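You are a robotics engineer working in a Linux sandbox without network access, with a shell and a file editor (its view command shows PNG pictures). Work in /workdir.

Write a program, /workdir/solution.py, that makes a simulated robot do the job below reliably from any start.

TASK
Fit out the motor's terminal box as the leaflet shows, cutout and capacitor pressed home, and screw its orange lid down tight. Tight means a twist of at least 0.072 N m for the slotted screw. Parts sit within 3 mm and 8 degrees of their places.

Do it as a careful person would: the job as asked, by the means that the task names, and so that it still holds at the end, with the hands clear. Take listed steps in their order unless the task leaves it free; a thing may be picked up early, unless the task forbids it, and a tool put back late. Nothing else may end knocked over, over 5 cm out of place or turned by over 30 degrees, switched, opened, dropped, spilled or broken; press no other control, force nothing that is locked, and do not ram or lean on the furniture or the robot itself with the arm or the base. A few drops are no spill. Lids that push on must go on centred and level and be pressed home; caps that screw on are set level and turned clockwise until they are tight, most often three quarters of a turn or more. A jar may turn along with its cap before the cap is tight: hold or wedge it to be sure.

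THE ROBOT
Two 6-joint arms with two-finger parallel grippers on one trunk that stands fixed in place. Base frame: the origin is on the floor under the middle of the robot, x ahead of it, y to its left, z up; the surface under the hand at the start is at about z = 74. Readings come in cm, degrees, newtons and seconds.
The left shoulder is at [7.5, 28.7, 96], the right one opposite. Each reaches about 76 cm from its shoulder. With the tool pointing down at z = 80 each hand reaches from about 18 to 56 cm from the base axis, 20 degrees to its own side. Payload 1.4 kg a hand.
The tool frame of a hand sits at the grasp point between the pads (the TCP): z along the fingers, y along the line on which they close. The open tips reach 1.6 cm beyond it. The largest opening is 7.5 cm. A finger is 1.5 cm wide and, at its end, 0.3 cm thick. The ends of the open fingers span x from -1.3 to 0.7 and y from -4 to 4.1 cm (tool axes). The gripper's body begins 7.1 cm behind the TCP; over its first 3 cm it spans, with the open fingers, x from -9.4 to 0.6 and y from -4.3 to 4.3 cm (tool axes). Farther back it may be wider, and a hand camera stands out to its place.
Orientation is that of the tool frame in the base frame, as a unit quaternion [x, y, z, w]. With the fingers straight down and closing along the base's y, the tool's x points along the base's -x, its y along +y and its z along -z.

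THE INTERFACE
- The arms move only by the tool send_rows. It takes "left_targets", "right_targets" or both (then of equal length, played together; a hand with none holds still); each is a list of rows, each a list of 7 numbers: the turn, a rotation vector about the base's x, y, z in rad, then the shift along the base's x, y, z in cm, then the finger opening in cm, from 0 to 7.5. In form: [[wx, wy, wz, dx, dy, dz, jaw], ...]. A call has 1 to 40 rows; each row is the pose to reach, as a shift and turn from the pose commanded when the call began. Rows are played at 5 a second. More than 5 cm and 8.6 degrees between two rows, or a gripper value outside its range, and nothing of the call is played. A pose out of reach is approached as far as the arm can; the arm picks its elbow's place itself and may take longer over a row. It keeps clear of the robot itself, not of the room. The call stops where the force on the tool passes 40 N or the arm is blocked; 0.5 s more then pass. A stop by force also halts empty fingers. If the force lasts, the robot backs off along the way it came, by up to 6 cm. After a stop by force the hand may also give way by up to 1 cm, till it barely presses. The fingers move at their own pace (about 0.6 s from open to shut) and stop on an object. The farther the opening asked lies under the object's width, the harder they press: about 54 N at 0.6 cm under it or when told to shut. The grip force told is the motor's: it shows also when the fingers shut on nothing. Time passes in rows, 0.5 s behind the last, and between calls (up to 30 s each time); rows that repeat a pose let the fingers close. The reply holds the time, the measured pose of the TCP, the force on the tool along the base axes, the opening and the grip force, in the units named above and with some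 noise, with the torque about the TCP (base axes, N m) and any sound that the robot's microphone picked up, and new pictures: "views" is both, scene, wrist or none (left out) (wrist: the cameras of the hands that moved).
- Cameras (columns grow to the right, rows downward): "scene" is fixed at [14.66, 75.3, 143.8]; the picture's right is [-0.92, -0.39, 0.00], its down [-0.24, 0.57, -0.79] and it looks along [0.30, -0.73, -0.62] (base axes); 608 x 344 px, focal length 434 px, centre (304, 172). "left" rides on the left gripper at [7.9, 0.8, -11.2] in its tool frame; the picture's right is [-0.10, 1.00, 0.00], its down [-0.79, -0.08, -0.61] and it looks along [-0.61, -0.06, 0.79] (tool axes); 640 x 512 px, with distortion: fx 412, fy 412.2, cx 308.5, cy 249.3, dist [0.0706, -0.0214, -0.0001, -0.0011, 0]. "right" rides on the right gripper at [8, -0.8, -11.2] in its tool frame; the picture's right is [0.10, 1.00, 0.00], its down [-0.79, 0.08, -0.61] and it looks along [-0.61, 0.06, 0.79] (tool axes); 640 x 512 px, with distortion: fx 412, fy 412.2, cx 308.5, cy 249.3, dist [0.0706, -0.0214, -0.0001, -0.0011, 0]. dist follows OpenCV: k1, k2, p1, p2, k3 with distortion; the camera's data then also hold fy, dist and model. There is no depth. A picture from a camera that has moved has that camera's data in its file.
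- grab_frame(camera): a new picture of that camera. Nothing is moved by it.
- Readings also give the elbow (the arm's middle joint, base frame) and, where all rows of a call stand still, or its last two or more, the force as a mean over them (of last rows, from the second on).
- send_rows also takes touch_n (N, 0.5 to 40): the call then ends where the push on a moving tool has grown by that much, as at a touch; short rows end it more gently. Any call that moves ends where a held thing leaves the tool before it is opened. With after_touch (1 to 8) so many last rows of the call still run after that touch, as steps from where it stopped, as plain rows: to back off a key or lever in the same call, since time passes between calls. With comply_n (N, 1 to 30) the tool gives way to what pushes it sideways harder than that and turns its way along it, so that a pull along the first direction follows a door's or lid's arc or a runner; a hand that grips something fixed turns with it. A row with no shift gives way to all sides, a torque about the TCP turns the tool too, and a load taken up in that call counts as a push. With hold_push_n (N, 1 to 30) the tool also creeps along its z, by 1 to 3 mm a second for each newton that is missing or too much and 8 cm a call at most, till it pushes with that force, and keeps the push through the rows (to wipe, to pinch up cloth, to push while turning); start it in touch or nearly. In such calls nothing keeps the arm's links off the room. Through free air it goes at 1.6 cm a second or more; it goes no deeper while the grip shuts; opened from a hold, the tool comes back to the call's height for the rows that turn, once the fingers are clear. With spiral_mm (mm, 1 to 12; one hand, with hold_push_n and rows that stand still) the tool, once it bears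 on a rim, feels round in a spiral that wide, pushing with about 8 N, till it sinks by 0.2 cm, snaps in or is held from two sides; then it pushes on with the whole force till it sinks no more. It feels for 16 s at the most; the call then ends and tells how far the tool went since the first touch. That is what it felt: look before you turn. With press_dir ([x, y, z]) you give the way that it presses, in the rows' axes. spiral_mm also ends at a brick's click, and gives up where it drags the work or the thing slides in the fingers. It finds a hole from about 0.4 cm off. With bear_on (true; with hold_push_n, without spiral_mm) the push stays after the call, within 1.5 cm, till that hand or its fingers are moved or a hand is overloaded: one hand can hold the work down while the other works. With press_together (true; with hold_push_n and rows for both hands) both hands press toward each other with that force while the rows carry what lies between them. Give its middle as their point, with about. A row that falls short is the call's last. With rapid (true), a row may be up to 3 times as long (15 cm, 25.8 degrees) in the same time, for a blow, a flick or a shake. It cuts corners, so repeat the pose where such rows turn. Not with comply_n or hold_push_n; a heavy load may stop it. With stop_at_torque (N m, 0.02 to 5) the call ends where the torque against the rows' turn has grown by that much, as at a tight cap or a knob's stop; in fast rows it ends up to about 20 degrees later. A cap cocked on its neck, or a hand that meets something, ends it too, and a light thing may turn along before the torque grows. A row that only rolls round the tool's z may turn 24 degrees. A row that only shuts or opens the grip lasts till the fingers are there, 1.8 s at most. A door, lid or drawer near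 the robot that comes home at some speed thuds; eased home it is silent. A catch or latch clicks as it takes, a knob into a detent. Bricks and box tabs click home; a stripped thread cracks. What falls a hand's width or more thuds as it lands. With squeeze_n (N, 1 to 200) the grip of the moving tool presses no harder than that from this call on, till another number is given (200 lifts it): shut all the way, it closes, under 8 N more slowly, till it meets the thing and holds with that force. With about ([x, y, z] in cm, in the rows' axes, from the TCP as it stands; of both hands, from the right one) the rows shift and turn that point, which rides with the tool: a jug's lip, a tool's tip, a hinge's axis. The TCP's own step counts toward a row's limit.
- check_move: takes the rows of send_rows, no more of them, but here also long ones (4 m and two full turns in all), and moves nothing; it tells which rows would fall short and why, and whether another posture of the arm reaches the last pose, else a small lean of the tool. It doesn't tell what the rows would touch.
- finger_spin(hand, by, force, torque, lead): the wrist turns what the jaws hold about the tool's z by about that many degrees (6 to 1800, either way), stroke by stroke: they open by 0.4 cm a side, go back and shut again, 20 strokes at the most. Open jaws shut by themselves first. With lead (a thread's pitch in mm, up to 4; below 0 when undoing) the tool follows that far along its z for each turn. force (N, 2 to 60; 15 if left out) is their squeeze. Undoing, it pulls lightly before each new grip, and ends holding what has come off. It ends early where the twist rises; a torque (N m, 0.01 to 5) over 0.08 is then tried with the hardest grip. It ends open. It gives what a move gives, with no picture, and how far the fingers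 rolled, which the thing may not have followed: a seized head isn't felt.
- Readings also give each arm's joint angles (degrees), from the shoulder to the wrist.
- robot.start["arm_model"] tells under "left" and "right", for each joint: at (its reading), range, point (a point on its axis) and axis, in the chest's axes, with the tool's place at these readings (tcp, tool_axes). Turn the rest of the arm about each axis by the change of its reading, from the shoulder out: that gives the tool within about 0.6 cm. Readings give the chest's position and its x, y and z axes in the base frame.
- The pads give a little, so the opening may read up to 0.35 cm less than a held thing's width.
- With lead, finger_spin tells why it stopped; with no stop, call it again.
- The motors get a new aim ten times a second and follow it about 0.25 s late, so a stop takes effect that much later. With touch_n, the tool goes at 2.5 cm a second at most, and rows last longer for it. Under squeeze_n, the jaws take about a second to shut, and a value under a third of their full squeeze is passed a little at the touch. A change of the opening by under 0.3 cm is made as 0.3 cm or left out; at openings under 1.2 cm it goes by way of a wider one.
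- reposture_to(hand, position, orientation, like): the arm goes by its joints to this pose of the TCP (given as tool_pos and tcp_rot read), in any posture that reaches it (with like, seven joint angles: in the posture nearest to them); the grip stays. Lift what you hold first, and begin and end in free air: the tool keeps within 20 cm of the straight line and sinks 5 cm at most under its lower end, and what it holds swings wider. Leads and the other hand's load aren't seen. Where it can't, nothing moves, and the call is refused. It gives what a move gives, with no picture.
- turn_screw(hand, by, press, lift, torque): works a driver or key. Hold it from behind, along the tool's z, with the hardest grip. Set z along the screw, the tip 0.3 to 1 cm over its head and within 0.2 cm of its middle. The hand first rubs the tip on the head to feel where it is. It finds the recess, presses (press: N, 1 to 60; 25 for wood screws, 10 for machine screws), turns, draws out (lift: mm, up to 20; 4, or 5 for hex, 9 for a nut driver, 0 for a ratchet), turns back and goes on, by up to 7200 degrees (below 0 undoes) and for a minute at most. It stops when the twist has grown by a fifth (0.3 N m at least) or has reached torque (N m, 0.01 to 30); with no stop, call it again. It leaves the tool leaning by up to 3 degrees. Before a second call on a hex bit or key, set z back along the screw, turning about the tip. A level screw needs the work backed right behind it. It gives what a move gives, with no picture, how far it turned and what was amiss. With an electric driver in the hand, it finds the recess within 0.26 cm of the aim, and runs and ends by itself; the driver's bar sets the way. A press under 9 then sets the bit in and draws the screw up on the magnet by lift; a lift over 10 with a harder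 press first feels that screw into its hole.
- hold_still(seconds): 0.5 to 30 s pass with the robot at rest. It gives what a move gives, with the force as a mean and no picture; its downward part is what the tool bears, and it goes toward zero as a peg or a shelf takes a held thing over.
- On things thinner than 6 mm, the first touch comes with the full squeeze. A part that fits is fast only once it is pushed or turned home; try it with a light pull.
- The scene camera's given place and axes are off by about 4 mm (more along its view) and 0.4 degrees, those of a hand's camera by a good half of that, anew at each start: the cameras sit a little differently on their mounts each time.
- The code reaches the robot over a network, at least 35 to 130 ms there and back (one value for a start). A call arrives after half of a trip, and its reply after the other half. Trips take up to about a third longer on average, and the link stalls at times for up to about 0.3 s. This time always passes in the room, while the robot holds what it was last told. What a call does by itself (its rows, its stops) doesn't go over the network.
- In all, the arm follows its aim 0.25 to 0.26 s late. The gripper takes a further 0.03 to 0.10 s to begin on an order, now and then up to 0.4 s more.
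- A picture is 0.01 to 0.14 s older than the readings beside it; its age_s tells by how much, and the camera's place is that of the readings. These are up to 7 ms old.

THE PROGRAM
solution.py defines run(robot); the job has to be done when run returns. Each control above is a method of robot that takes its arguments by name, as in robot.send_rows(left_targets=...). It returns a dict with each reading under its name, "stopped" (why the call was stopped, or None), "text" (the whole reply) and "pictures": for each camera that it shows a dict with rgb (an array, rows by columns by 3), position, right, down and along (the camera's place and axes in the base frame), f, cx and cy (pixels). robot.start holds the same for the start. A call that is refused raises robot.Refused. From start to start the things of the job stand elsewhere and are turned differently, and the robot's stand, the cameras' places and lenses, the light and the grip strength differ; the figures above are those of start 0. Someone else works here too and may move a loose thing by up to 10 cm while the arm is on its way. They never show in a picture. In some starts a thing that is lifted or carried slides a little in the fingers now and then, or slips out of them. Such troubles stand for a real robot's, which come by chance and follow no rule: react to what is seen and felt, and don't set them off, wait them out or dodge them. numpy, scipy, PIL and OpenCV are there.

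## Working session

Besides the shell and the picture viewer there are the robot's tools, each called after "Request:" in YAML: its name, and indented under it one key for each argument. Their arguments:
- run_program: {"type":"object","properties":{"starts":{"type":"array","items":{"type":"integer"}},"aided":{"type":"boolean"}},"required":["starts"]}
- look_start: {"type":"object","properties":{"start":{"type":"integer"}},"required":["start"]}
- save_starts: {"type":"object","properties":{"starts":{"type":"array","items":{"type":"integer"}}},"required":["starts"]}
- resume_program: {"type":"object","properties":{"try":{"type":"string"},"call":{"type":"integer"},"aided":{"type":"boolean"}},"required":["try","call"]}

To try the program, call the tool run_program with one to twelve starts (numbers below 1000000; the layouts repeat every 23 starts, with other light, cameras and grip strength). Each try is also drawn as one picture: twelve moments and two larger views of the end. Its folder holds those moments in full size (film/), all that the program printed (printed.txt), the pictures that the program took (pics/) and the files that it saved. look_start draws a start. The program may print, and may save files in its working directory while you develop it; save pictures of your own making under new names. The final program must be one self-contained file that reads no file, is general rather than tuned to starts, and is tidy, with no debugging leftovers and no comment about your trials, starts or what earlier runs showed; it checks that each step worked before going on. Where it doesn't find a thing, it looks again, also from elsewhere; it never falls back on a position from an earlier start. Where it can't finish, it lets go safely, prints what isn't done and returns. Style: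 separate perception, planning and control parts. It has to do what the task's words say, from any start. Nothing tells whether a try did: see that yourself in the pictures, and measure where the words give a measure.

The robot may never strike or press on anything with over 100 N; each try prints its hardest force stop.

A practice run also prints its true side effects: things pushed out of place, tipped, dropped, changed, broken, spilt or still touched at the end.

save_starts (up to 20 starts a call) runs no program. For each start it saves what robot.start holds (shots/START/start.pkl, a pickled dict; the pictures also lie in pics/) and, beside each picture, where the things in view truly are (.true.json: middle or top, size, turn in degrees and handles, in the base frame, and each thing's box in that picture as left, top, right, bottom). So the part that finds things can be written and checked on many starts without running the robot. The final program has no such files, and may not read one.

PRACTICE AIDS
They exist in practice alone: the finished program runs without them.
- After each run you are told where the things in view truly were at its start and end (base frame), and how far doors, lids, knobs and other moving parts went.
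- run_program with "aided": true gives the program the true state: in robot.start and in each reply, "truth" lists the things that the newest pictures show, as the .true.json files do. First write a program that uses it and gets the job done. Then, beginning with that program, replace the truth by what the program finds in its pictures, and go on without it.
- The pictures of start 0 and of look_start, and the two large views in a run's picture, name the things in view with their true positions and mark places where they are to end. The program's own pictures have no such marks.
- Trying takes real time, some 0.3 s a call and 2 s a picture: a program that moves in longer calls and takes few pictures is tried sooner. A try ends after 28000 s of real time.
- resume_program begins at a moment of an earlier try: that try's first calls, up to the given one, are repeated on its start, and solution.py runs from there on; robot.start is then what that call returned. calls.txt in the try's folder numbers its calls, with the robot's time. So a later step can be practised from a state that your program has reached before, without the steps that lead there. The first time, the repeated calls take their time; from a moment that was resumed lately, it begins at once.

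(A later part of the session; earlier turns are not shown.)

```bash
cd /workdir; cat src/10_geometry.py src/20_shapes.py src/25_parts.py
```

```text
import collections
import contextlib
import copy
import functools

import cv2
import numpy as np
from scipy import ndimage
from scipy.optimize import least_squares, linear_sum_assignment
from scipy.spatial import ConvexHull
from scipy.spatial.transform import Rotation

# ======================================================================================
# Geometry. Lengths are in cm; poses are 4 x 4 matrices.
# ======================================================================================

HANDS = ("left", "right")
DOWN = np.diag([-1.0, 1.0, -1.0])
X, Y, Z = np.eye(3)
TABLE_Z = 74.0


def axis_turn(axis, angle):
    """Rotation matrices about a coordinate axis, for an angle or an array of them (rad)."""
    angle = np.asarray(angle, float)
    out = np.zeros(angle.shape + (3, 3))
    i, j = (axis + 1) % 3, (axis + 2) % 3
    out[..., axis, axis] = 1
    out[..., i, i] = out[..., j, j] = np.cos(angle)
    out[..., j, i] = np.sin(angle)
    out[..., i, j] = -np.sin(angle)
    return out


def rx(degrees):
    return axis_turn(0, np.radians(degrees))


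def ry(degrees):
    return axis_turn(1, np.radians(degrees))


def rz(degrees):
    return axis_turn(2, np.radians(degrees))


def exp_rot(vector):
    return cv2.Rodrigues(np.asarray(vector, float))[0]


def log_rot(matrix):
    return Rotation.from_matrix(matrix).as_rotvec()


def frame(rot=np.eye(3), pos=(0, 0, 0)):
    rot, pos = np.asarray(rot, float), np.asarray(pos, float)
    out = np.zeros(np.broadcast_shapes(rot.shape[:-2], pos.shape[:-1]) + (4, 4))
    out[..., :3, :3] = rot
    out[..., :3, 3] = pos
    out[..., 3, 3] = 1
    return out


def shift(x=0.0, y=0.0, z=0.0):
    return frame(pos=(x, y, z))


def inverse(pose):
    rot = np.swapaxes(pose[..., :3, :3], -1, -2)
    return frame(rot, -(rot @ pose[..., :3, 3:])[..., 0])


def apply(pose, points):
    return np.asarray(points, float) @ np.swapaxes(pose[..., :3, :3], -1, -2) + pose[..., None, :3, 3]


def twist(pose):
    """A pose as six numbers: its rotation vector, then its position."""
    return np.r_[log_rot(pose[:3, :3]), pose[:3, 3]]


def from_twist(values):
    return frame(exp_rot(values[:3]), values[3:6])


def angle_between(pose_a, pose_b):
    cosine = (np.sum(pose_a[..., :3, :3] * pose_b[..., :3, :3], axis=(-1, -2)) - 1) / 2
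    return np.degrees(np.arccos(np.clip(cosine, -1, 1)))


def heading(vector):
    return np.degrees(np.arctan2(vector[1], vector[0]))


def wrap(degrees, period=360.0):
    return (degrees + period / 2) % period - period / 2


def unit(vector):
    return vector / (np.linalg.norm(vector, axis=-1, keepdims=True) + 1e-12)


def first(items):
    return items[0]


def nearest_rotation(matrix):
    u, _, vt = np.linalg.svd(matrix)
    return u @ vt


# ======================================================================================
# Kinematics of an arm. Joints: base turn, shoulder, elbow, wrist pitch, wrist yaw, roll.
# ======================================================================================

ARM_BASE = {"left": np.array([6.0, 30.0, 96.0]), "right": np.array([6.0, -30.0, 96.0])}
SHOULDER_OUT, UPPER_ARM, WRIST_LINK = 2.0, 26.4, 7.41
FOREARM = np.array([-6.0, 0.0, 24.5])
WRIST_TO_TCP = np.array([4.4, 0.0, 16.62])
JOINT_LOW = np.radians([-145.0, -80.0, 20.0, -88.0, -88.0, -118.0])
JOINT_HIGH = np.radians([145.0, 118.0, 175.0, 88.0, 88.0, 118.0])
JOINT_STIFFNESS = np.array([80.0, 80.0, 80.0, 10.0, 10.0, 10.0])
LINK_WEIGHTS, UNSEEN_GIVE = (14.0, 10.0, 8.5, 8.0), 0.065


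class Arm:
    """An arm's model: the readings' own, or one corrected by a shift of the base and offsets of the joints."""

    def __init__(self, name, base_shift=np.zeros(3), offsets=np.zeros(6)):
        self.name, self.base, self.offsets = name, ARM_BASE[name] + base_shift, offsets

    def chain(self, q):
        """The tool's pose, the joints' axes and a point on each, for one or many postures."""
        q = np.asarray(q, float)
        base = axis_turn(2, q[..., 0])
        shoulder = self.base + base[..., :, 0] * SHOULDER_OUT
        elbow = shoulder + (base @ axis_turn(1, q[..., 1]))[..., :, 2] * UPPER_ARM
        pitch_joint = elbow + base @ axis_turn(1, q[..., 1] + q[..., 2]) @ FOREARM
        pitched = base @ axis_turn(1, q[..., 1] + q[..., 2] + q[..., 3] - np.pi)
        wrist = pitch_joint - pitched[..., :, 2] * WRIST_LINK
        yawed = pitched @ axis_turn(0, q[..., 4])
        rot = yawed @ axis_turn(2, q[..., 5]) @ DOWN
        side = base[..., :, 1]
        axes = np.stack([base[..., :, 2], side, side, side, pitched[..., :, 0], yawed[..., :, 2]], -2)
        points = np.stack([self.base + 0 * wrist, shoulder, elbow, pitch_joint, wrist, wrist], -2)
        return frame(rot, wrist + rot @ WRIST_TO_TCP), axes, points

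    def forward(self, q):
        return self.chain(q)[0]

    def jacobian(self, q):
        """Rows: the tool's turn (rad), then the TCP's shift (cm), for each joint."""
        tool, axes, points = self.chain(q)
        return np.vstack([axes.T, np.cross(axes, tool[:3, 3] - points).T])

    def give(self, q, point, newtons):
        """How far the joints give when a point of the tool pushes down with this force."""
        _, axes, points = self.chain(q)
        return -newtons * np.cross(axes, point - points)[..., 2] / 100 / JOINT_STIFFNESS

    def error(self, q):
        """The true joint angles less those read: the offsets, and the links' sag under their own weight."""
        tool, _, points = self.chain(q)
        centres = [*(points[1:4] + points[2:5]) / 2, apply(tool, [(-3.5, 0, -11)])[0]]
        sags = [self.give(q, c, w) * (np.arange(6) < n) for c, w, n in zip(centres, LINK_WEIGHTS, (2, 3, 4, 6))]
        return self.offsets + UNSEEN_GIVE * sum(sags)

    def solve(self, tool):
        """Elbow-up joint angles for one or many tool poses; the elbow is straight where out of reach."""
        rot = tool[..., :3, :3]
        wrist = tool[..., :3, 3] - rot @ WRIST_TO_TCP - self.base
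        turn = np.arctan2(wrist[..., 1], wrist[..., 0])
        local = axis_turn(2, -turn) @ rot @ DOWN
        pitch = np.arctan2(local[..., 0, 2], local[..., 2, 2])
        out = np.hypot(wrist[..., 0], wrist[..., 1]) - SHOULDER_OUT + WRIST_LINK * np.sin(pitch)
        up = wrist[..., 2] + WRIST_LINK * np.cos(pitch)
        fore = np.linalg.norm(FOREARM)
        bend = np.arccos(np.clip((out**2 + up**2 - UPPER_ARM**2 - fore**2) / (2 * UPPER_ARM * fore), -1, 1))
        shoulder = np.arctan2(out, up) - np.arctan2(fore * np.sin(bend), UPPER_ARM + fore * np.cos(bend))
        elbow = bend + np.arctan2(-FOREARM[0], FOREARM[2])
        yaw = -np.arcsin(np.clip(local[..., 1, 2], -1, 1))
        roll = np.arctan2(local[..., 1, 0], local[..., 1, 1])
        return np.stack([turn, shoulder, elbow, pitch + np.pi - shoulder - elbow, yaw, roll], -1)

    def limits(self):
        return JOINT_LOW + np.maximum(self.offsets, 0), JOINT_HIGH + np.minimum(self.offsets, 0)

    def room(self, q):
        """Degrees left to the nearest joint limit; negative where the posture is impossible."""
        low, high = self.limits()
        return np.degrees(np.minimum(q - low, high - q).min(-1))


# ======================================================================================
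# Shapes of the things, as unions of convex solids with some sharp inner edges.
# ======================================================================================


def cuboid(x0, x1, y0, y1, z0, z1):
    return np.array([(x, y, z) for x in (x0, x1) for y in (y0, y1) for z in (z0, z1)], float)


def rod(axis, centre, *sections, sides=24):
    """A body of revolution about a coordinate axis; each section is (place along it, radius)."""
    angle = np.arange(sides) * 2 * np.pi / sides
    rings = [np.c_[np.full(sides, at), r * np.cos(angle), r * np.sin(angle)] for at, r in sections]
    return np.roll(np.vstack(rings), axis, axis=1) + centre


def line(a, b, spacing=0.35):
    """Samples of a straight edge; each row is a point and the edge's direction."""
    a, b = np.array(a, float), np.array(b, float)
    count = max(2, int(np.linalg.norm(b - a) / spacing))
    along = (np.arange(count)[:, None] + 0.5) / count
    return np.c_[a + along * (b - a), np.tile(unit(b - a), (count, 1))]


def outline(corners, spacing=0.35):
    return np.vstack([line(a, b, spacing) for a, b in zip(corners, np.roll(corners, -1, 0))])


def rectangle(x, y, z, half_x, half_y, spacing=0.35):
    signs = np.array([(-1, -1, 0), (1, -1, 0), (1, 1, 0), (-1, 1, 0)])
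    return outline(signs * (half_x, half_y, 0) + (x, y, z), spacing)


def cuboid_edges(half_x, half_y, z0, z1, spacing=0.2):
    posts = [line((i * half_x, j * half_y, z0), (i * half_x, j * half_y, z1), spacing) for i, j in CORNERS]
    return np.vstack(posts + [rectangle(0, 0, z, half_x, half_y, spacing) for z in (z0, z1)])


def circle(x, y, z, radius, count=10):
    angle = np.arange(count) * 2 * np.pi / count
    cos, sin = np.cos(angle), np.sin(angle)
    return np.c_[x + radius * cos, y + radius * sin, np.full(count, z), -sin, cos, 0 * cos]


class Shape:
    def __init__(self, solids, edges=(), spacing=0.15):
        self.solids = [np.asarray(s, float) for s in solids]
        self.faces = [np.unique(ConvexHull(s).equations.round(6), axis=0) for s in self.solids]
        self.edges = np.vstack(edges) if len(edges) else np.zeros((0, 6))
        self.points = np.vstack(self.solids)
        self.spacing = spacing

    def hides(self, points, eye, skin=0.03):
        """Which points (own frame) lie inside or behind this shape, seen from the eye."""
        ray = eye - points
        length = np.linalg.norm(ray, axis=1)
        ray = ray / length[:, None]
        hidden = np.zeros(len(points), bool)
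        for faces in self.faces:
            slope = ray @ faces[:, :3].T
            reach = -(points @ faces[:, :3].T + faces[:, 3] + skin) / np.where(slope == 0, 1e-12, slope)
            enter = np.where(slope < 0, reach, 0).max(1)
            hidden |= np.maximum(enter, 0) < np.minimum(np.where(slope >= 0, reach, np.inf).min(1), length)
        return hidden


CORNERS = ((-1, -1), (-1, 1), (1, -1), (1, 1))

# The box's frame: origin in the middle of the rim, y along the motor's shaft towards the fan, z up.
BOX_X, BOX_Y, BOX_WALL, BOX_HEIGHT, BOX_FLOOR = 5.2, 6.4, 0.3, 2.5, -2.2
RIM_Z = TABLE_Z + 14.6
HOLES = np.array([(4.3 * i, 5.5 * j, 0.0) for i, j in CORNERS])
NOTCH_HALF, NOTCH_DEPTH = 0.75, 1.6
SOCKET = np.array([-3.0, -2.7, -1.5])
PEGS = np.array([-3.0, 2.2, BOX_FLOOR])
CLIPS = np.array([0.8, 0.0, -1.9])


def box_shape():
    a, b, wall, low = BOX_X, BOX_Y, BOX_WALL, -BOX_HEIGHT
    solids = [
        cuboid(-a, a, -b, b, low, BOX_FLOOR),
        cuboid(-a, wall - a, -b, b, low, 0),
        cuboid(a - wall, a, -b, b, low, 0),
        cuboid(-a, a, b - wall, b, low, 0),
        cuboid(-a, -NOTCH_HALF, -b, wall - b, low, 0),
        cuboid(NOTCH_HALF, a, -b, wall - b, low, 0),
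        cuboid(-a, a, -b, wall - b, low, -NOTCH_DEPTH),
    ]
    edges = [line((-a, b, 0), (a, b, 0)), line((-3.8, b - wall, 0), (3.8, b - wall, 0))]
    edges += [rectangle(*SOCKET, 0.9, 1.1, 0.15)]
    edges += [outline(np.array([(-a, -3.5, -2), (-a, 3.5, -2), (-a, 3.5, -1), (-a, -3.5, -1)]), 0.4)]
    for s in (-1, 1):
        edges += [line((s * a, -b, 0), (s * a, b, 0)), line((s * (a - wall), -5, 0), (s * (a - wall), 5, 0))]
        edges += [line((s * 1.2, -b, 0), (s * a, -b, 0)), line((s * 1.2, wall - b, 0), (s * 3.8, wall - b, 0))]
        edges += [circle(SOCKET[0], SOCKET[1] + s * 0.5, SOCKET[2], 0.18, 10)]
        for side in (1.0, 1.8):
            edges += [line((CLIPS[0] - 1, s * side, CLIPS[2]), (CLIPS[0] + 1, s * side, CLIPS[2]))]
    for x, y, _ in HOLES:
        edges += [circle(x, y, -0.03, 0.6, 14), circle(x, y, -0.03, 0.25)]
    return Shape(solids, edges, 0.4)


MOTOR_FOOT = cuboid(-6.5, 6.5, -5.5, 5.5, -14.6, -13.8)


def motor_shape():
    barrel = rod(1, (0, 0, -8.3), (-9.6, 3.6), (-7, 5.7), (7, 5.7), (10, 5.0), sides=16)
    shaft = rod(1, (0, 0, -8.3), (-11.8, 0.8), (-9, 0.8), sides=8)
    return Shape([barrel, shaft, cuboid(-BOX_X, BOX_X, -BOX_Y, BOX_Y, -4, 0), MOTOR_FOOT])


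BOX, MOTOR = box_shape(), motor_shape()
PLATFORM = Shape([cuboid(-8, 17, -42, 42, 85.5, 89.5)])

# A finger in the tool's frame: z, then the x of its two edges and its thickness at that z.
FINGER = np.array([(1.5, -0.52, 0.57, 0.25), (0.1, -1.85, 0.6, 0.49), (-1.3, -3.06, 0.6, 0.75), (-5.0, -5.7, 0.6, 2.3)])
FINGER_ROOT = np.array([FINGER[-1], (-7.1, -9.2, 0.7, 2.7)])
TIP_Z, FULL_OPENING = FINGER[0, 0], 7.5
CAMERA_MOUNT = {
    "left": frame(exp_rot(np.radians([-28.45, -31.37, 91.75])), (7.96, 0.81, -11.21)),
    "right": frame(exp_rot(np.radians([-30.59, -27.74, 81.07])), (7.96, -0.81, -11.21)),
}


def finger_shape(opening, sections=FINGER):
    def corners(side, z, back, front, thickness):
        return [(x, side * (opening / 2 + y), z) for x in (back, front) for y in (max(0, -0.03 * z), thickness)]

    pairs = list(zip(sections[:-1], sections[1:]))
    return Shape([corners(side, *a) + corners(side, *b) for side in (-1, 1) for a, b in pairs], spacing=0.12)


def brick(half_x, half_y, half_z, radius):
    """A cuboid with rounded edges, and the lines along the middles of these."""
    fan = unit(np.array([step for step in np.ndindex(2, 2, 2) if any(step)], float))
    corner = np.array([half_x, half_y, half_z]) - radius + radius * fan
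    x, y, z = corner[-1] + 0.13 * radius
    return np.vstack([corner * signs for signs in cuboid(-1, 1, -1, 1, -1, 1)]), cuboid_edges(x, y, -z, z, 0.13)


def block_shape():
    body, edges = brick(0.81, 1.907, 0.75, 0.03)
    holes = [circle(0, y, 0.75, 0.24, 8) for y in (-0.8, 0.8)]
    return Shape([body], [edges] + holes + [circle(0, y, 0.815, 0.275, 8) for y in (-1.5, 0, 1.5)], 0.12)


def cutout_shape():
    pins = [rod(2, (0, y, 0), (-1.25, 0.11), (-1.21, 0.145), (-0.65, 0.145), sides=12) for y in (-0.5, 0.5)]
    body, edges = brick(0.775, 0.993, 0.65, 0.07)
    return Shape([body] + pins, [edges], 0.1)


def grommet_shape():
    flanges = [cuboid(-1.05, 1.05, s * 0.2, s * 0.7, -0.94, 0.94) for s in (-1, 1)]
    core = [cuboid(-0.71, 0.71, -0.2, 0.2, -0.64, 0.94), rod(1, (0, 0, 0.15), (-0.8, 0.5), (0.8, 0.5))]
    half = np.array([(1.05, -0.7), (1.05, -0.2), (0.71, -0.2), (0.71, 0.2), (1.05, 0.2), (1.05, 0.7)])
    return Shape(flanges + core, [outline(np.c_[np.vstack([half, -half]), np.full(12, 0.94)], 0.1)], 0.1)


def capacitor_shape():
    body = rod(1, (0, 0, 0), (-2.91, 1.28), (-2.65, 1.53), (2.66, 1.53), (2.91, 1.31), sides=48)
    return Shape([body], [circle(0, 0, -2.92, 1.245, 48)[:, [0, 2, 1, 3, 5, 4]]], 0.12)


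LID_PLATE, LID_TOP, LID_LIP, HOOD_X, HOOD_Y = 0.4, 3.06, 0.4, 2.86, 4.575


def lid_shape():
    hood = np.maximum(brick(HOOD_X, HOOD_Y, LID_TOP, 0.45)[0], (-9, -9, 0))
    edges = [circle(x, y, LID_PLATE, 0.283, 16) for x, y, _ in HOLES]
    edges += [line((-2.4, y, LID_PLATE), (2.4, y, LID_PLATE)) for y in (-HOOD_Y, HOOD_Y)]
    return Shape([cuboid(-5.215, 5.215, -6.415, 6.415, 0, LID_PLATE), hood], edges, 0.3)


HEAD_RADIUS, HEAD_HEIGHT, SHANK_RADIUS, SHANK_LENGTH = 0.46, 0.33, 0.25, 1.46


def screw_shape():
    head = rod(2, (0, 0, 0), (0, HEAD_RADIUS), (HEAD_HEIGHT - 0.05, HEAD_RADIUS), (HEAD_HEIGHT, HEAD_RADIUS - 0.05))
    shank = rod(2, (0, 0, 0), (-SHANK_LENGTH, 0.19), (0.07 - SHANK_LENGTH, SHANK_RADIUS), (0, SHANK_RADIUS))
    return Shape([head, shank], [], 0.07)


HEAD = Shape(screw_shape().solids[:1], [], 0.06)


# ======================================================================================
# The parts: how they rest, how they are held and where they belong in the box's frame.
# ======================================================================================

FLAT_RESTS = [np.eye(3), ry(90), rx(90), rx(180)]


class Part:
    """A hold is (closing axis, width, points of the part that may lie between the pads); a mark is
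    (point, normal, colour); areas bound the part's size in a picture, in square cm."""

    def __init__(self, name, shape, areas, marks, rests, holds, pads, seat, turns=(0, 180), feet=0.0):
        self.name, self.shape, self.areas, self.marks, self.holds, self.pads = name, shape, areas, marks, holds, pads
        self.rests = [frame(r, (0, 0, TABLE_Z + feet - (shape.points @ r[2]).min())) for r in rests]
        self.seats = [frame(rz(turn), seat) for turn in turns]
        self.low, self.high = shape.points.min(0), shape.points.max(0)
        self.radius = np.linalg.norm(self.high - self.low) / 2

    def resting(self, rest, place, yaw):
        return frame(rz(yaw), (place[0], place[1], 0)) @ self.rests[rest]

    def yaw_range(self, rest):
        """After how many degrees about the vertical the resting part looks the same."""
        return 180 if len(self.seats) > 1 and abs(self.rests[rest][2, 2]) > 0.9 else 360


def face_marks(half, top, others, places):
    """Marks on the six faces of a brick; those along its y have several."""
    marks = [(side * half[1] * Y, side * Y, others) for side in (-1, 1)]
    for normal, colour in ((Z, top), (-Z, others), (X, others), (-X, others)):
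        marks += [(normal * half + y * Y, normal, colour) for y in places]
    return marks


def capacitor_marks():
    marks = [(1.5 * ry(turn) @ Z + y * Y, ry(turn) @ Z, "white") for turn in (-60, 0, 60) for y in (-2, 2)]
    for side, colour in ((-1, "black"), (1, "white")):
        marks += [((x, 2.9 * side, z), side * Y, colour) for x in (-0.15, 0.15) for z in (-0.6, -0.3, 0)]
    return marks


SMALL_PADS = [(-0.15, 0.75), (0.0, 1.05), (0.1, 1.3)]
BLOCK = Part("terminal block", block_shape(), (3, 14), face_marks((0.8, 1.9, 0.75), "brass", "white", (-1.5, 0, 1.5)),
             FLAT_RESTS, [(Y, 3.8, [(0, 0, 0)]), (X, 1.6, [(0, 0, 0)]), (Z, 1.5, [(0, 0, 0)])],
             SMALL_PADS, PEGS + (0, 0, 0.75))
CUTOUT = Part("thermal cutout", cutout_shape(), (1.6, 8), face_marks((0.8, 1.0, 0.65), "white", "black", (-0.4, 0, 0.4)),
              FLAT_RESTS, [(Y, 2.0, [(0, 0, 0.1)]), (X, 1.6, [(0, 0, 0.1)])],
              SMALL_PADS, SOCKET + (0, 0, 0.65))
CAPACITOR = Part("capacitor", capacitor_shape(), (7, 30), capacitor_marks(),
                 [np.eye(3)], [(ry(roll) @ X, 2.9, [(0, 0, 0)]) for roll in (0, -12, 12, -24, 24)],
                 [(-0.25, 0.85), (-0.2, 1.05)], CLIPS + (0, 0.24, 1.48), turns=(0,), feet=-0.08)
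GROMMET = Part("grommet", grommet_shape(), (1.6, 8), face_marks((0.71, 0.7, 0.94), "black", "black", (-0.3, 0, 0.3)),
               FLAT_RESTS, [(Y, 1.4, [(0, 0, 0.1)]), (X, 2.1, [(0, 0, 0.1)])],
               SMALL_PADS, (0, BOX_WALL / 2 - BOX_Y, -0.96))
LID = Part("lid", lid_shape(), (35, 260), [],
           [np.eye(3)], [(X, 2 * HOOD_X, [(0, y, 1.9) for y in (0, -1.5, 1.5)])],
           [(-0.3, 0.5), (0.0, 1.0)], (0, 0, 0), feet=LID_LIP)
SCREW = Part("screw", screw_shape(), (0.25, 2.2), [],
             [ry(81)], [(Y, 2 * HEAD_RADIUS, [(0, 0, HEAD_HEIGHT / 2)])],
             [(-0.1, 1.25), (0.15, 1.25)], (0, 0, 0), turns=range(0, 360, 10))
FITTINGS = (BLOCK, CUTOUT, CAPACITOR, GROMMET)
PARTS = FITTINGS + (LID, SCREW)


class Seating:
    """How a part goes in. By heights above its seat: where a miss is stopped, below which it is surely in, from
    where it is lowered, and down to where the fingers have room. Then the push that it gets while held (N),
    whether it has to snap home, and how exactly it has to be set along the box's y, where nothing guides it."""

    def __init__(self, ledges, inside, above, release=0.0, push=3.0, snaps=False, slack=np.inf):
        self.ledges, self.inside, self.above, self.release = ledges, inside, above, release
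        self.push, self.snaps, self.slack = push, snaps, slack


SEATINGS = {
    BLOCK: Seating((1.1,), 0.5, 3.2, push=6),
    CUTOUT: Seating((0.6,), 0.33, 3.1, push=18, snaps=True),
    CAPACITOR: Seating((1.6,), 1.2, 3.0, release=0.8, snaps=True, slack=0.1),
    GROMMET: Seating((1.9, 1.6), 1.25, 3.0, push=9),
    LID: Seating((LID_LIP,), 0.2, 3.0, slack=0.06),
    SCREW: Seating((SHANK_LENGTH, SHANK_LENGTH - LID_PLATE), 0.95, 3.0, release=0.9, push=0),
}
SCREW_STANDS, SCREW_SEATED, THREAD_PITCH = 0.62, 0.05, 0.08
```

```bash
cd /workdir; cat src/30_vision.py src/35_finding.py
```

```text
# ======================================================================================
# Perception: pictures, and fitting shapes to them.
# ======================================================================================


class View:
    """A picture with the camera's pose in the base frame and a mask of what the own hand hides."""

    def __init__(self, picture):
        self.rgb = np.ascontiguousarray(picture["rgb"])
        self.size = np.array(self.rgb.shape[1::-1])
        self.focal = np.array([picture["f"], picture.get("fy", picture["f"])], float)
        self.centre = np.array([picture["cx"], picture["cy"]], float)
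        self.dist = np.array(picture.get("dist", np.zeros(5)), float)
        axes = np.array([picture["right"], picture["down"], picture["along"]], float).T
        self.pose = frame(nearest_rotation(axes), picture["position"])
        self.blind = np.zeros(self.rgb.shape[:2], bool)

    @property
    @functools.lru_cache(maxsize=3)
    def image(self):
        return cv2.GaussianBlur(self.rgb.astype(np.float32), (0, 0), 0.7)

    def lens(self, local):
        """Pixels of points given in the camera's frame."""
        xy = np.clip(local[..., :2] / np.maximum(local[..., 2:], 0.5), -1.6, 1.6)
        x, y = xy[..., 0], xy[..., 1]
        k1, k2, p1, p2, k3 = self.dist
        r2 = x * x + y * y
        radial = 1 + r2 * (k1 + r2 * (k2 + r2 * k3))
        bent = [x * radial + 2 * p1 * x * y + p2 * (r2 + 2 * x * x), y * radial + p1 * (r2 + 2 * y * y) + 2 * p2 * x * y]
        return np.stack(bent, -1) * self.focal + self.centre

    def project(self, points, pose=np.eye(4)):
        return self.lens(apply(inverse(self.pose) @ pose, points))

    def rays(self, pixels):
        pixels = np.asarray(pixels, float).reshape(-1, 2)
        local = np.c_[(pixels - self.centre) / self.focal, np.ones(len(pixels))]
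        for _ in range(5):
            local[:, :2] += (pixels - self.lens(local)) / self.focal
        return unit(local @ self.pose[:3, :3].T)

    def on_level(self, pixels, z):
        rays = self.rays(pixels)
        return self.pose[:3, 3] + rays * (z - self.pose[2, 3]) / np.minimum(rays[:, 2:], -1e-3)

    def inside(self, pixels, border=3):
        return np.all((pixels > border) & (pixels < self.size - 1 - border), axis=-1)

    def lookup(self, mask, pixels):
        at = np.clip(np.round(pixels).astype(int), 0, self.size - 1)
        return mask[at[..., 1], at[..., 0]]

    def sees(self, pixels, border=3):
        return self.inside(pixels, border) & ~self.lookup(self.blind, pixels)

    def paint(self, shape, pose, grow=0):
        """The mask that a shape covers."""
        mask = np.zeros(self.rgb.shape[:2], np.uint8)
        for solid in shape.solids:
            fill_hull(mask, self.project(solid, pose))
        return grown(mask, grow)


def fill_hull(mask, pixels):
    hull = cv2.convexHull(pixels.astype(np.float32))
    cv2.fillConvexPoly(mask, np.round(hull * 16).astype(np.int32), 1, shift=4)


def grown(mask, pixels):
    """A mask widened by so many pixels, or narrowed if the number is negative."""
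    if pixels == 0:
        return mask > 0
    disc = cv2.getStructuringElement(cv2.MORPH_ELLIPSE, (2 * abs(pixels) + 1,) * 2)
    return (cv2.dilate if pixels > 0 else cv2.erode)(mask.astype(np.uint8), disc) > 0


def sample(image, pixels):
    at = np.asarray(pixels, np.float32)
    return cv2.remap(image, at[..., 0], at[..., 1], cv2.INTER_LINEAR, borderMode=cv2.BORDER_REPLICATE)


def silhouette(view, shape, pose):
    """Samples of the shape's outer contour, directed so that their normals point outwards."""
    hulls, samples = [], []
    for solid in shape.solids:
        flat = view.project(solid, pose)
        order = cv2.convexHull(flat.astype(np.float32), returnPoints=False).ravel()
        hulls.append(flat[order])
        loop = solid[np.r_[order, order[0]]]
        steps = np.diff(loop, axis=0)
        ends = np.r_[0, np.cumsum(np.linalg.norm(steps, axis=1))]
        at = np.arange(shape.spacing / 2, ends[-1], shape.spacing)
        side = np.searchsorted(ends, at) - 1
        along = unit(steps[side])
        samples.append(np.c_[loop[side] + along * (at - ends[side])[:, None], along])
    samples = np.vstack(samples)
    pixels, normals = pixels_and_normals(view, samples, pose)
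    probe = pixels + 1.5 * normals
    free = np.ones(len(samples), bool)
    for hull in hulls:
        steps = np.roll(hull, -1, 0) - hull
        offset = probe[:, None] - hull
        free &= (steps[:, 0] * offset[..., 1] - steps[:, 1] * offset[..., 0]).min(1) < 0
    return samples[free]


def pixels_and_normals(view, samples, pose):
    pixels = view.project(samples[:, :3], pose)
    along = unit(view.project(samples[:, :3] + 0.01 * samples[:, 3:], pose) - pixels)
    return pixels, along[:, ::-1] * (1, -1)


def find_edges(image, pixels, normals, reach):
    """Offset and strength of the best edge on each normal: any in a colour image, a falling one in a map."""
    steps = np.arange(-reach - 1.5, reach + 1.51, 0.5)
    across = pixels[:, None] + steps[None, :, None] * normals[:, None]
    along = (normals[:, ::-1] * (1, -1))[:, None]
    values = sum(sample(image, across + k * along) for k in (-1, 0, 1)) / 3
    change = values[:, :-2] - values[:, 2:]
    slope = np.linalg.norm(change, axis=2) if image.ndim == 3 else 255 * change
    steps = steps[1:-1]
    peak = (slope[:, 1:-1] >= slope[:, :-2]) & (slope[:, 1:-1] > slope[:, 2:])
    merit = np.where(peak, np.sqrt(np.clip(slope[:, 1:-1], 0, 60)) * np.exp(-((steps[1:-1] / reach) ** 2)), 0)
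    best, row = merit.argmax(1) + 1, np.arange(len(pixels))
    before, at, after = slope[row, best - 1], slope[row, best], slope[row, best + 1]
    fine = np.clip(0.5 * (before - after) / np.minimum(before - 2 * at + after, -1e-6), -1, 1)
    return steps[best] + 0.5 * fine, np.where(merit.max(1) > 0, at, 0)


class Fit:
    """A shape's pose, with what the picture told about it (an information matrix in the shape's axes)."""

    def __init__(self, pose, information=np.zeros((6, 6)), share=0.0, count=0):
        self.pose, self.information, self.share, self.count = pose, information, share, count


def belief(turn, place):
    """An information matrix from uncertainties about three axes (degrees) and along them (cm)."""
    return np.diag(1 / np.r_[np.radians(np.broadcast_to(turn, 3)), np.broadcast_to(place, 3)] ** 2)


def visible_edges(view, shape, pose, inner, screens):
    """The samples of a shape's edges that no other shape hides, and which of them are on its contour."""
    samples = silhouette(view, shape, pose)
    contour = len(samples)
    if inner and len(shape.edges):
        eye = (inverse(pose) @ view.pose)[:3, 3]
        samples = np.vstack([samples, shape.edges[~shape.hides(shape.edges[:, :3], eye)]])
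    visible = np.ones(len(samples), bool)
    for screen, where in screens:
        into = inverse(where)
        visible &= ~screen.hides(apply(into @ pose, samples[:, :3]), (into @ view.pose)[:3, 3], -0.1)
    return samples[visible], np.flatnonzero(visible) < contour


def fit_shape(view, shape, pose, prior, reaches, region=None, covered=None, anchor=None, screens=()):
    """Moves a shape till its edges lie on the picture's, or its contour on that of a region map. As light
    spills over a contour, this may lie a fraction of a pixel too far in or out all round."""
    anchor = pose if anchor is None else anchor
    image = view.image if region is None else region
    result = Fit(pose)
    for reach in reaches:
        samples, contour = visible_edges(view, shape, pose, region is None, screens)
        pixels, normals = pixels_and_normals(view, samples, pose)
        usable = view.sees(pixels)
        if covered is not None:
            usable &= ~view.lookup(covered, pixels)
        if usable.sum() < 8:
            return Fit(pose)
        points, contour, pixels, normals = samples[usable, :3], contour[usable], pixels[usable], normals[usable]
        offset, strength = find_edges(image, pixels, normals, reach)
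        found, scale = pixels + offset[:, None] * normals, max(0.5, reach / 4)
        for _ in range(4):
            now = view.project(points, pose)
            miss = np.sum((found - now) * normals, 1)
            nudged = [view.project(points, pose @ from_twist(step)) for step in 1e-3 * np.eye(6)]
            slope = np.stack([np.sum((n - now) * normals, 1) for n in nudged], 1) * 1e3
            weight = (strength > 5) * np.minimum(strength / 15, 1) / (1 + (miss / scale) ** 2) / (2 * scale) ** 2
            spill = weight * contour / np.sqrt(weight @ contour + 1 / 0.25**2)
            information = slope.T @ (slope * weight[:, None]) - np.outer(spill @ slope, spill @ slope)
            pull = slope.T @ (weight * miss - spill * (spill @ miss)) - prior @ twist(inverse(anchor) @ pose)
            pose = pose @ from_twist(np.linalg.solve(information + prior, pull))
        good = (strength > 5) & (np.abs(miss) < 2 * scale)
        result = Fit(pose, information, good.mean(), int(good.sum()))
    return result


def redness(view):
    """A soft map of the box's red and the lid's orange."""
    red, green, blue = np.moveaxis(view.image, 2, 0)
    return np.clip(((red - (green + blue) / 2) / (red + 15) - 0.33) / 0.12, 0, 1)


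def moved_in_picture(view, pose, pixels):
    """A pose moved across the line of sight by so many pixels."""
    here = view.project(pose[None, :3, 3])
    before, after = view.rays(np.vstack([here, here + pixels]))
    return frame(pose[:3, :3], pose[:3, 3] + (after - before) * np.linalg.norm(pose[:3, 3] - view.pose[:3, 3]))


@functools.lru_cache(maxsize=2)
def edge_maps(view):
    """For eight directions of the normal, how clear an edge there is near each pixel of a half-sized picture."""
    small = cv2.resize(view.image, None, fx=0.5, fy=0.5, interpolation=cv2.INTER_AREA)
    across, down = (cv2.Sobel(small, -1, *order) / 4 for order in ((1, 0), (0, 1)))
    slopes = np.array([np.linalg.norm(across * np.cos(a) + down * np.sin(a), axis=2) for a in np.arange(8) * np.pi / 8])
    clear = np.sqrt(np.clip(slopes - np.roll(slopes, 4, 0) - 3, 0, 60)).astype(np.float32)
    clear[:, grown(view.blind, 2)[::2, ::2]] = 1.5
    return np.array([cv2.GaussianBlur(layer, (0, 0), 1.0) for layer in clear])


def best_shift(view, shape, pose, reach, screens=()):
    """The pose moved by up to reach cm across the line of sight to where the shape's edges match best."""
    pad = int(reach * view.focal[0] / np.linalg.norm(pose[:3, 3] - view.pose[:3, 3]) / 2) + 1
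    maps = np.pad(edge_maps(view), ((0, 0), (pad, pad), (pad, pad)), constant_values=1.5)
    pixels, normals = pixels_and_normals(view, visible_edges(view, shape, pose, True, screens)[0], pose)
    layers = np.round(np.arctan2(normals[:, 1], normals[:, 0]) * 8 / np.pi).astype(int) % 8
    score, inside = np.zeros((2 * pad + 1,) * 2), view.inside(pixels)
    for (column, row), layer in zip((pixels[inside] / 2 + 0.25).astype(int), layers[inside]):
        score += maps[layer, row : row + 2 * pad + 1, column : column + 2 * pad + 1]
    return moved_in_picture(view, pose, 2 * (np.array(cv2.minMaxLoc(score)[3]) - pad))


# ======================================================================================
# Perception: calibrating the arms, and finding the box and the parts.
# ======================================================================================

BODY_ROW = 368
ARM_SPREAD = np.r_[np.radians([0.6, 0.6, 0.6, 3.0, 3.0, 3.0]), 0.3, 0.3, 0.2]


def find_mount(views):
    """Where the camera truly sits on its hand, from the outline of the open fingers in several pictures."""
    view = copy.copy(views[0])
    view.pose, view.blind = CAMERA_MOUNT[view.hand], np.zeros_like(view.blind)
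    view.blind[330:] = True
    brightest = np.sort([v.image.mean(2) for v in views], axis=0)[-2:].mean(0)
    darkness = (-np.log(brightest + 12) / 4).astype(np.float32)
    fit = fit_shape(view, finger_shape(FULL_OPENING), np.eye(4), belief(0.15, 0.3), (16, 12, 8, 5, 3, 2, 2), darkness)
    return inverse(fit.pose) @ view.pose if fit.share > 0.6 else view.pose


def locate_box(view, guess):
    rough = fit_shape(view, BOX, guess, belief(3, 2), (16, 10, 6, 4), redness(view))
    return fit_shape(view, BOX, rough.pose, belief(3, 2), (4, 3, 2, 2))


def socket_whiteness(view, box):
    """How much less red the picture is at the white socket than at the place opposite to it."""
    places = SOCKET + [(x, y, 0) for x in (-0.5, 0.5) for y in (-0.6, 0, 0.6)]
    pixels = np.array([view.project(places * (side, side, 1), box) for side in (1, -1)])
    blue = np.where(view.sees(pixels), sample(view.image, pixels)[..., 2], 0).mean(1)
    return (blue[0] - blue[1]) / (blue.sum() + 30)


def search_box(view):
    """The score and the pose of the best match of the box anywhere in a picture, but for a half turn."""
    red, green, blue = np.moveaxis(view.image, 2, 0)
    orange = (green - blue) / np.maximum(red - blue, 1)
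    region = redness(view) * np.clip((0.3 - orange) / 0.06, 0, 1) * ~view.blind
    vote = np.where(view.blind, 0, 2 * region - 1).astype(np.float32)
    count, labels, stats, centres = cv2.connectedComponentsWithStats(grown(grown(region > 0.5, 3), -3).astype(np.uint8))
    best = (0.0, None)
    for label in range(1, count):
        place = view.on_level(centres[label], RIM_Z - 1)[0] + Z
        scale = view.focal[0] / np.linalg.norm(place - view.pose[:3, 3])
        if 25 < stats[label, cv2.CC_STAT_AREA] / scale**2 < 400 and place[0] > 10 and np.hypot(*place[:2]) < 85:
            doubt = 2 * max(np.median(orange[labels == label]) - 0.15, 0)
            for yaw in range(0, 180, 10):
                score, pose = cover_score(view, BOX, frame(rz(yaw), place), vote, int(5 * scale))
                best = max(best, (score - doubt, pose), key=first)
    return best


def sight_box(view):
    """The box's fit in a picture that shows most of it; else None."""
    score, pose = search_box(view)
    if score < 0.4:
        return None
    fits = [locate_box(view, pose @ frame(rz(turn))) for turn in (0, 180)]
    fit = max(fits, key=lambda f: f.share + 0.3 * socket_whiteness(view, f.pose))
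    return fit if fit.share > 0.6 and fit.count > 130 else None


def calibrate(sightings, box):
    """Both arms' models and the box's pose from sightings: (hand, joints read, box in the tool's frame, fit)."""
    ahead = Arm("left").solve(frame(DOWN, ARM_BASE["left"] + (30, 0, -10)))

    def corrected(name, values):
        plain = Arm(name)
        cancel = (plain.forward(ahead) - plain.forward(ahead + values[:6]))[:3, 3]
        return Arm(name, cancel + values[6:], values[:6])

    def unpack(values):
        arms = {name: corrected(name, v) for name, v in zip(HANDS, values[:18].reshape(2, 9))}
        return arms, box @ frame(rz(values[18]), (*values[19:], 0))

    floor = np.diag(np.r_[[0.003] * 3, [0.08] * 3] ** 2)
    weights = [np.linalg.cholesky(np.linalg.inv(4 * np.linalg.inv(s[3].information) + floor)).T for s in sightings]
    spread = np.r_[ARM_SPREAD, ARM_SPREAD, 20, 10, 10]

    sagged = [(hand, read + Arm(hand).error(read), relative) for hand, read, relative, _ in sightings]

    def misses(values):
        arms, pose = unpack(values)
        seen = [arms[hand].forward(q + arms[hand].offsets) @ relative for hand, q, relative in sagged]
        return np.array([w @ twist(inverse(s) @ pose) for w, s in zip(weights, seen)])

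    values, trust = np.zeros(len(spread)), np.ones((len(sightings), 1))
    for _ in range(4):
        values = least_squares(lambda v: np.r_[(trust * misses(v)).ravel(), v / spread], values, x_scale=spread).x
        miss = np.linalg.norm(misses(values), axis=1)
        trust = 1 / np.sqrt(1 + (miss[:, None] / 4) ** 4)
    return *unpack(values), miss


def turned_belief(rot, turn, place):
    """A belief given about other axes, for a thing that is turned by rot against these."""
    both = np.kron(np.eye(2), rot)
    return both.T @ belief(turn, place) @ both


def cover_score(view, shape, pose, region, reach):
    """How well the shape, moved by up to reach pixels, fills a region and no more; and the moved pose."""
    flat = view.project(shape.points, pose)
    ring = int(np.clip(np.sqrt(np.ptp(flat, axis=0).prod()) / 8, 2, 8))
    corner = np.floor(flat.min(0)).astype(int) - ring - 1
    size = np.ceil(flat.max(0)).astype(int) + ring + 2 - corner
    if size.max() > 600:
        return -1.0, pose
    mask = np.zeros(size[::-1], np.uint8)
    for solid in shape.solids:
        fill_hull(mask, view.project(solid, pose) - corner)
    template = 2 * mask.astype(np.float32) - grown(mask, ring)
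    offset = np.float32([[1, 0, reach - corner[0]], [0, 1, reach - corner[1]]])
    window = cv2.warpAffine(region, offset, tuple(int(s) for s in size + 2 * reach), flags=cv2.INTER_NEAREST)
    _, score, _, at = cv2.minMaxLoc(cv2.matchTemplate(window, template, cv2.TM_CCORR))
    here = view.project(pose[None, :3, 3])
    before, after = view.on_level(np.vstack([here, here + np.array(at) - reach]), pose[2, 3])
    return score / np.abs(template).sum(), frame(pose[:3, :3], pose[:3, 3] + after - before)
```

```bash
cd /workdir; cat src/37_bench.py
```

```text
# ======================================================================================
# Perception: the bench's wood, what stands on it, and which part lies where.
# ======================================================================================

TALLEST = 27


def hues(image):
    """How warm, how green and how bright each pixel is."""
    red, green, blue = np.moveaxis(image, -1, 0)
    total = red + blue + 4
    return np.stack([(red - blue) / total, (2 * green - red - blue) / total, (red + green + blue) / 3 + 1], -1)


def wood_colour(views, box):
    """The bench's warmth and greenness in these pictures, taken from a ring around the motor."""
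    ring = np.vstack([circle(*box[:2, 3], TABLE_Z, radius, 90)[:, :3] for radius in (11, 15, 19)])
    seen = [hues(view.lookup(view.image, view.project(ring[in_sight(view, view.pose, ring, box)]))) for view in views]
    return np.median(np.vstack(seen), 0)[:2]


def ramp(values, low, high):
    return np.clip((values - low) / (high - low), 0, 1).astype(np.float32)


def convex_outline(mask, share):
    """The convex hull of those pieces of a mask that have at least this share of the largest one's size."""
    _, labels, stats, _ = cv2.connectedComponentsWithStats(mask.astype(np.uint8))
    sizes = stats[:, cv2.CC_STAT_AREA] * (np.arange(len(stats)) > 0)
    hull = np.zeros(mask.shape, np.uint8)
    if sizes.max() > 0:
        fill_hull(hull, np.argwhere((sizes >= share * sizes.max())[labels])[:, ::-1])
    return hull > 0


class Tones:
    """A picture against the wood around each pixel: its warmth, its light, the wood itself and all grey things."""

    def __init__(self, view):
        warm, green, light = np.moveaxis(hues(view.image), -1, 0)
        warm = warm / view.wood[0]
        alike = (np.abs(green - view.wood[1]) < 0.04) & (warm > 0.55) & (warm < 1.25) & ~view.blind
        typical = alike & (np.abs(warm - 1) < 0.12)
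        level = np.median(light[typical]) if typical.sum() > 500 else np.median(light)
        weight = grown(alike & (light < 2.2 * level) & (light > 0.3 * level), -2).astype(np.float32)

        def blurred(image):
            small = cv2.resize(image.astype(np.float32), None, fx=0.125, fy=0.125, interpolation=cv2.INTER_AREA)
            return cv2.resize(cv2.GaussianBlur(small, (0, 0), 2.5), image.shape[::-1])

        share = blurred(weight) + 0.01
        self.warm = (warm * share / (blurred(weight * warm) + 0.01)).astype(np.float32)
        self.light = (light * share / (blurred(weight * light) + 0.01 * level)).astype(np.float32)
        seam = 2 * int(0.08 * view.focal[0] / max(view.pose[2, 3] - TABLE_Z, 10) + 0.6) + 1
        seamless = cv2.morphologyEx(self.light, cv2.MORPH_CLOSE, np.ones((seam, seam)))
        self.grey = np.maximum(ramp(self.warm, 0.9, 0.5) * ramp(self.warm, -1.6, -1.0), ramp(seamless, 0.47, 0.27))
        wood = alike & (np.abs(self.warm - 1) < 0.22) & (self.light > 0.4) & (self.light < 1.6)
        self.wood = cv2.medianBlur(wood.astype(np.uint8), 5) > 0
        self.beyond = ~grown(convex_outline(self.wood, 0.15), -2)


@functools.lru_cache(maxsize=6)
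def tones(view):
    return Tones(view)


class Clutter:
    """A map of the bench: where bare wood was seen, and how high unknown things may stand everywhere else."""

    def __init__(self, box, radius=62):
        steps = np.arange(-radius, radius + 1)
        self.cells = np.stack(np.meshgrid(box[0, 3] + steps, box[1, 3] + steps, TABLE_Z, indexing="ij"), -1)[:, :, 0]
        self.pose, self.extent = shift(*box[:2, 3], TABLE_Z), np.array([radius, radius, TALLEST])
        self.bare, self.height = np.zeros(self.cells.shape[:2], int), np.full(self.cells.shape[:2], TALLEST)
        self.known, self.slack = np.zeros(self.bare.shape, bool), 0.0
        self.explain(MOTOR, box, 3)
        self.explain(PLATFORM, np.eye(4), 1)

    def carve(self, view):
        """Lowers the map to wherever the picture shows wood beyond."""
        inner = cv2.distanceTransform(np.pad(tones(view).wood, 1).astype(np.uint8), cv2.DIST_L2, 3)[1:-1, 1:-1]
        into_camera = inverse(view.pose)
        for level in range(TALLEST):
            wanted = self.height > level if level else np.ones(self.height.shape, bool)
            local = apply(into_camera, self.cells[wanted] + level * Z)
            pixels, depth = view.lens(local), local[:, 2]
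            room = view.lookup(inner, pixels) * view.inside(pixels) * depth / view.focal[0]
            free = np.zeros_like(wanted)
            free[wanted] = (room > 0.25 + 0.012 * depth) & (depth > 3) & (depth < 75)
            self.height[free] = level
            self.bare += free & (level == 0)

    def footprint(self, shape, pose, margin):
        mask = np.zeros(self.bare.shape, np.uint8)
        fill_hull(mask, (apply(pose, shape.points) - self.cells[0, 0])[:, 1::-1])
        return grown(mask, margin)

    def explain(self, shape, pose, margin=2):
        """Takes a thing that is known by itself off the map."""
        self.known |= self.footprint(shape, pose, margin)

    def rebuild(self):
        """Works out the bench's outline and the distances to the clutter. A thin shaft may have been carved
        away, so whatever is not low counts as tall."""
        self.top = convex_outline(grown(grown(self.bare > 0, -1), 1), 1.0)
        height = np.where(grown(self.top, -1) & ~self.known, self.height, 0)
        height = np.where(grown(height > 6, 1), TALLEST, np.where(height > 1, np.maximum(height - 2, 2), 0))
        self.field = ndimage.distance_transform_edt(np.arange(TALLEST + 12) >= height[..., None]).astype(np.float32)

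    def distance(self, points):
        return ndimage.map_coordinates(self.field, (points - self.cells[0, 0]).T, order=1, mode="nearest") + self.slack

    def cell(self, places):
        return tuple(np.clip(np.round(places - self.cells[0, 0])[..., :2], 0, len(self.bare) - 1).astype(int).T)

    def on_top(self, place):
        return grown(self.top, 2)[self.cell(place)]

    def bare_around(self, places, radius):
        return grown(grown(grown(self.bare > 0, 1), -1) | (self.known & self.top), -radius)[self.cell(places)]


class Spot:
    """A patch in one picture that might be a part: its place on the bench and its area in square cm."""

    def __init__(self, view, place, area, clearness):
        self.view, self.place, self.area, self.clearness = view, place, area, clearness


def off_bench(view, box):
    """The pixels that show the hand, the motor or what is beyond the bench."""
    ahead = apply(inverse(view.pose), [box[:3, 3] - 7 * Z])[0, 2] > 0
    return view.blind | tones(view).beyond | (view.paint(MOTOR, box, 4) & ahead)


def find_spots(view, box):
    """The grey or orange patches of a picture that have wood around them."""
    tone, hidden, spots = tones(view), off_bench(view, box), []
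    for region, level, areas in ((tone.grey, 0.6, (0.25, 30)), (redness(view), 1.5, (35, 260))):
        count, labels, stats, centres = cv2.connectedComponentsWithStats(((region > 0.5) & ~hidden).astype(np.uint8))
        places = view.on_level(centres, TABLE_Z + level)
        distances = np.linalg.norm(places - view.pose[:3, 3], axis=1)
        depths = np.maximum(apply(inverse(view.pose), places)[:, 2], 1)
        area = stats[:, cv2.CC_STAT_AREA] * depths**3 / distances / view.focal.prod()
        for label in np.flatnonzero((area > areas[0]) & (area < areas[1]) & (distances < 65)):
            width = int(0.5 * view.focal[0] / distances[label]) + 1
            patch = np.pad(labels == label, 2 * width)
            ring = grown(patch, 2 * width) & ~grown(patch, width)
            seen = np.pad(~hidden, 2 * width)[ring]
            wood = np.pad(tone.wood & ~hidden, 2 * width)[ring]
            if label and seen.mean() > 0.3 and wood.sum() > 0.5 * seen.sum():
                spots.append(Spot(view, places[label], area[label], wood.mean() * wood.sum() / seen.sum() * 30 / (15 + distances[label])))
    return spots


def group_spots(spots):
    """Lists of the spots that show one and the same thing, the clearest first."""
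    groups = []
    for spot in sorted(spots, key=lambda s: -s.clearness):
        apart = [np.linalg.norm((g[0].place - spot.place)[:2]) - 0.45 * np.sqrt(g[0].area) for g in groups]
        apart = [a + 9 * ((g[0].area > 32) != (spot.area > 32)) for a, g in zip(apart, groups)]
        if apart and min(apart) < 1.1:
            groups[int(np.argmin(apart))].append(spot)
        else:
            groups.append([spot])
    return groups


def marks_score(view, part, pose):
    """How well the picture's colours agree with the part's white, black and brass faces, from -1 to 1."""
    if not part.marks:
        return 0.6
    points, normals, colours = (np.array(column) for column in zip(*part.marks))
    eye = (inverse(pose) @ view.pose)[:3, 3]
    facing = np.sum(unit(eye - points) * normals, 1)
    pixels = view.project(points, pose)
    weight = np.clip(2.5 * facing - 0.8, 0, 1) * view.sees(pixels)
    around = pixels[:, None] + np.vstack([np.zeros(2), CORNERS]) * 0.1 * view.focal[0] / np.linalg.norm(eye)
    light = ramp(sample(tones(view).light, around).max(1), 0.75, 1.15)
    warm = ramp(sample(tones(view).warm, around).max(1), 0.45, 0.8)
    agree = np.select([colours == "black", colours == "brass"], [1 - light, light * warm], light * (1 - warm))
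    return np.sum(weight * (2 * agree - 1)) / (weight.sum() + 0.5)


def part_region(view, part):
    return redness(view) if part is LID else tones(view).grey


def rough_matches(view, part, poses, reach, hidden):
    """A score for each pose of a resting part, and the pose moved by up to reach cm to where it matches best."""
    vote = np.where(hidden, 0, 2 * part_region(view, part) - 1).astype(np.float32)
    pixels = int(reach * view.focal[0] / np.linalg.norm(poses[0][:3, 3] - view.pose[:3, 3])) + 1
    matches = [cover_score(view, part.shape, pose, vote, pixels) for pose in poses]
    return np.array([score + 0.25 * marks_score(view, part, pose) for score, pose in matches]), [m[1] for m in matches]


def refine_resting(view, part, pose, hidden):
    """The exact fit of a resting part from a rough pose."""
    prior = turned_belief(pose[:3, :3], (0.5, 0.5, 15), (1, 1, 0.2))
    fit = fit_shape(view, part.shape, pose, prior, (6, 4, 3), part_region(view, part), hidden)
    return fit_shape(view, part.shape, fit.pose, prior, (3, 2, 2), None, hidden, pose)


class Thing:
    """A part as it lies on the bench; the lead is that of its score over any other way to lie."""

    def __init__(self, part, rest, pose, score=1.0, lead=1.0):
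        self.part, self.rest, self.score, self.lead = part, rest, score, lead
        self.pose = part.resting(rest, pose[:3, 3], heading((pose @ inverse(part.rests[rest]))[:3, 0]))

    def shows_as(self, spot):
        near = np.linalg.norm((spot.place - self.pose[:3, 3])[:2]) < 1.6 + self.part.radius / 3
        return near and self.part.areas[0] < spot.area < self.part.areas[1]


def recognise(spots, part, box):
    """The part's best match to some spots of one thing, judged by all of them and fitted to the first."""
    ways = [(rest, yaw) for rest in range(len(part.rests)) for yaw in range(0, part.yaw_range(rest), 12)]
    scores, matches = np.array([-0.04 * (rest > 0) for rest, _ in ways]), []
    for spot in spots:
        place = spot.view.on_level(spot.view.project([spot.place]), part.rests[0][2, 3])[0]
        hidden = off_bench(spot.view, box)
        poses = [part.resting(rest, place, yaw) for rest, yaw in ways]
        score, moved = rough_matches(spot.view, part, poses, 0.3 + part.radius / 3, hidden)
        scores += spot.clearness * score / sum(s.clearness for s in spots)
        matches.append((moved, hidden))
    best = int(scores.argmax())
    rest, yaw = ways[best]
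    rivals = [s for s, (r, y) in zip(scores, ways) if r != rest or abs(wrap(y - yaw, part.yaw_range(r))) > 40]
    fit = refine_resting(spots[0].view, part, matches[0][0][best], matches[0][1])
    return Thing(part, rest, fit.pose, scores[best], scores[best] - max(rivals))


def assign(groups, wanted, box):
    """The things that these groups of spots most likely are, as many of the wanted parts as can be found."""
    groups = [group for group in groups if group[0].clearness > 0.17]
    merit, things = np.zeros((len(groups), len(wanted))), {}
    for row, group in enumerate(groups):
        support = min(1.0, 2 * sum(spot.clearness for spot in group)) ** 0.5
        for part in set(wanted):
            if part.areas[0] < group[0].area < part.areas[1]:
                things[row, part] = recognise(group[:4], part, box)
                merit[row, [w is part for w in wanted]] = max(support * things[row, part].score - 0.45, 0)
    return [things[row, wanted[k]] for row, k in zip(*linear_sum_assignment(-merit)) if merit[row, k] > 0]


def find_again(view, thing):
    """The exact pose of a thing in a close picture that should show it; None if it is not there."""
    part, prior = thing.part, turned_belief(thing.pose[:3, :3], (0.5, 0.5, 8), (0.6, 0.6, 0.4))
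    starts = [best_shift(view, part.shape, thing.pose, 1.3), rough_matches(view, part, [thing.pose], 1.5, view.blind)[1][0]]
    fits = [fit_shape(view, part.shape, start, prior, (6, 4, 3, 2, 2), anchor=thing.pose) for start in starts]
    fit = max(fits, key=lambda f: f.share)
    pose = Thing(thing.part, thing.rest, fit.pose).pose
    pose[2, 3] = fit.pose[2, 3]
    return pose if fit.share > 0.55 and angle_between(pose, thing.pose) < 15 else None


def find_seated(view, part, pose, screens):
    """The pose of a part that should be at a pose, if the picture shows it there or close by; else None."""
    starts = [pose, best_shift(view, part.shape, pose, 0.8, screens)]
    fits = [fit_shape(view, part.shape, s, belief(4, 0.3), (5, 3, 2, 2), anchor=pose, screens=screens) for s in starts]
    fit = max(fits, key=lambda f: f.share)
    return fit.pose if fit.share > 0.55 else None


def head_height(view, hole, screens):
    """How high a screw's head stands over its hole; None if the picture shows none."""
    prior = belief(0.3, (0.05, 0.05, 0.2))
    fits = [fit_shape(view, HEAD, hole @ shift(z=z), prior, (4, 3, 2, 2), screens=screens) for z in (0.0, 0.2, 0.4, 0.6)]
    fit = max(fits, key=lambda f: f.share)
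    return (inverse(hole) @ fit.pose)[2, 3] if fit.share > 0.6 else None


def fit_held(view, part, grip, screens=()):
    """The fit of a part in the fingers. Where it no longer matches the known grip, it has slid or turned."""
    prior = turned_belief(grip[:3, :3], 0.5, (0.15, 0.04, 0.15))
    fits = [fit_shape(view, part.shape, view.tool @ grip, prior, (4, 3, 2, 2), screens=screens)]
    if fits[0].share < 0.8:
        prior = turned_belief(grip[:3, :3], (1.5, 8, 1.5), (0.3, 0.04, 0.3))
        for slide, turn in ((0, 0), (0.4, 0), (-0.4, 0), (0, 15), (0, -15)):
            start = view.tool @ frame(ry(turn) @ grip[:3, :3], grip[:3, 3] + slide * np.array([0.83, 0, 0.55]))
            fits.append(fit_shape(view, part.shape, start, prior, (10, 7, 4, 3, 2, 2), screens=screens))
    return max(fits, key=lambda fit: fit.share + 0.1 * (fit is fits[0]))
```

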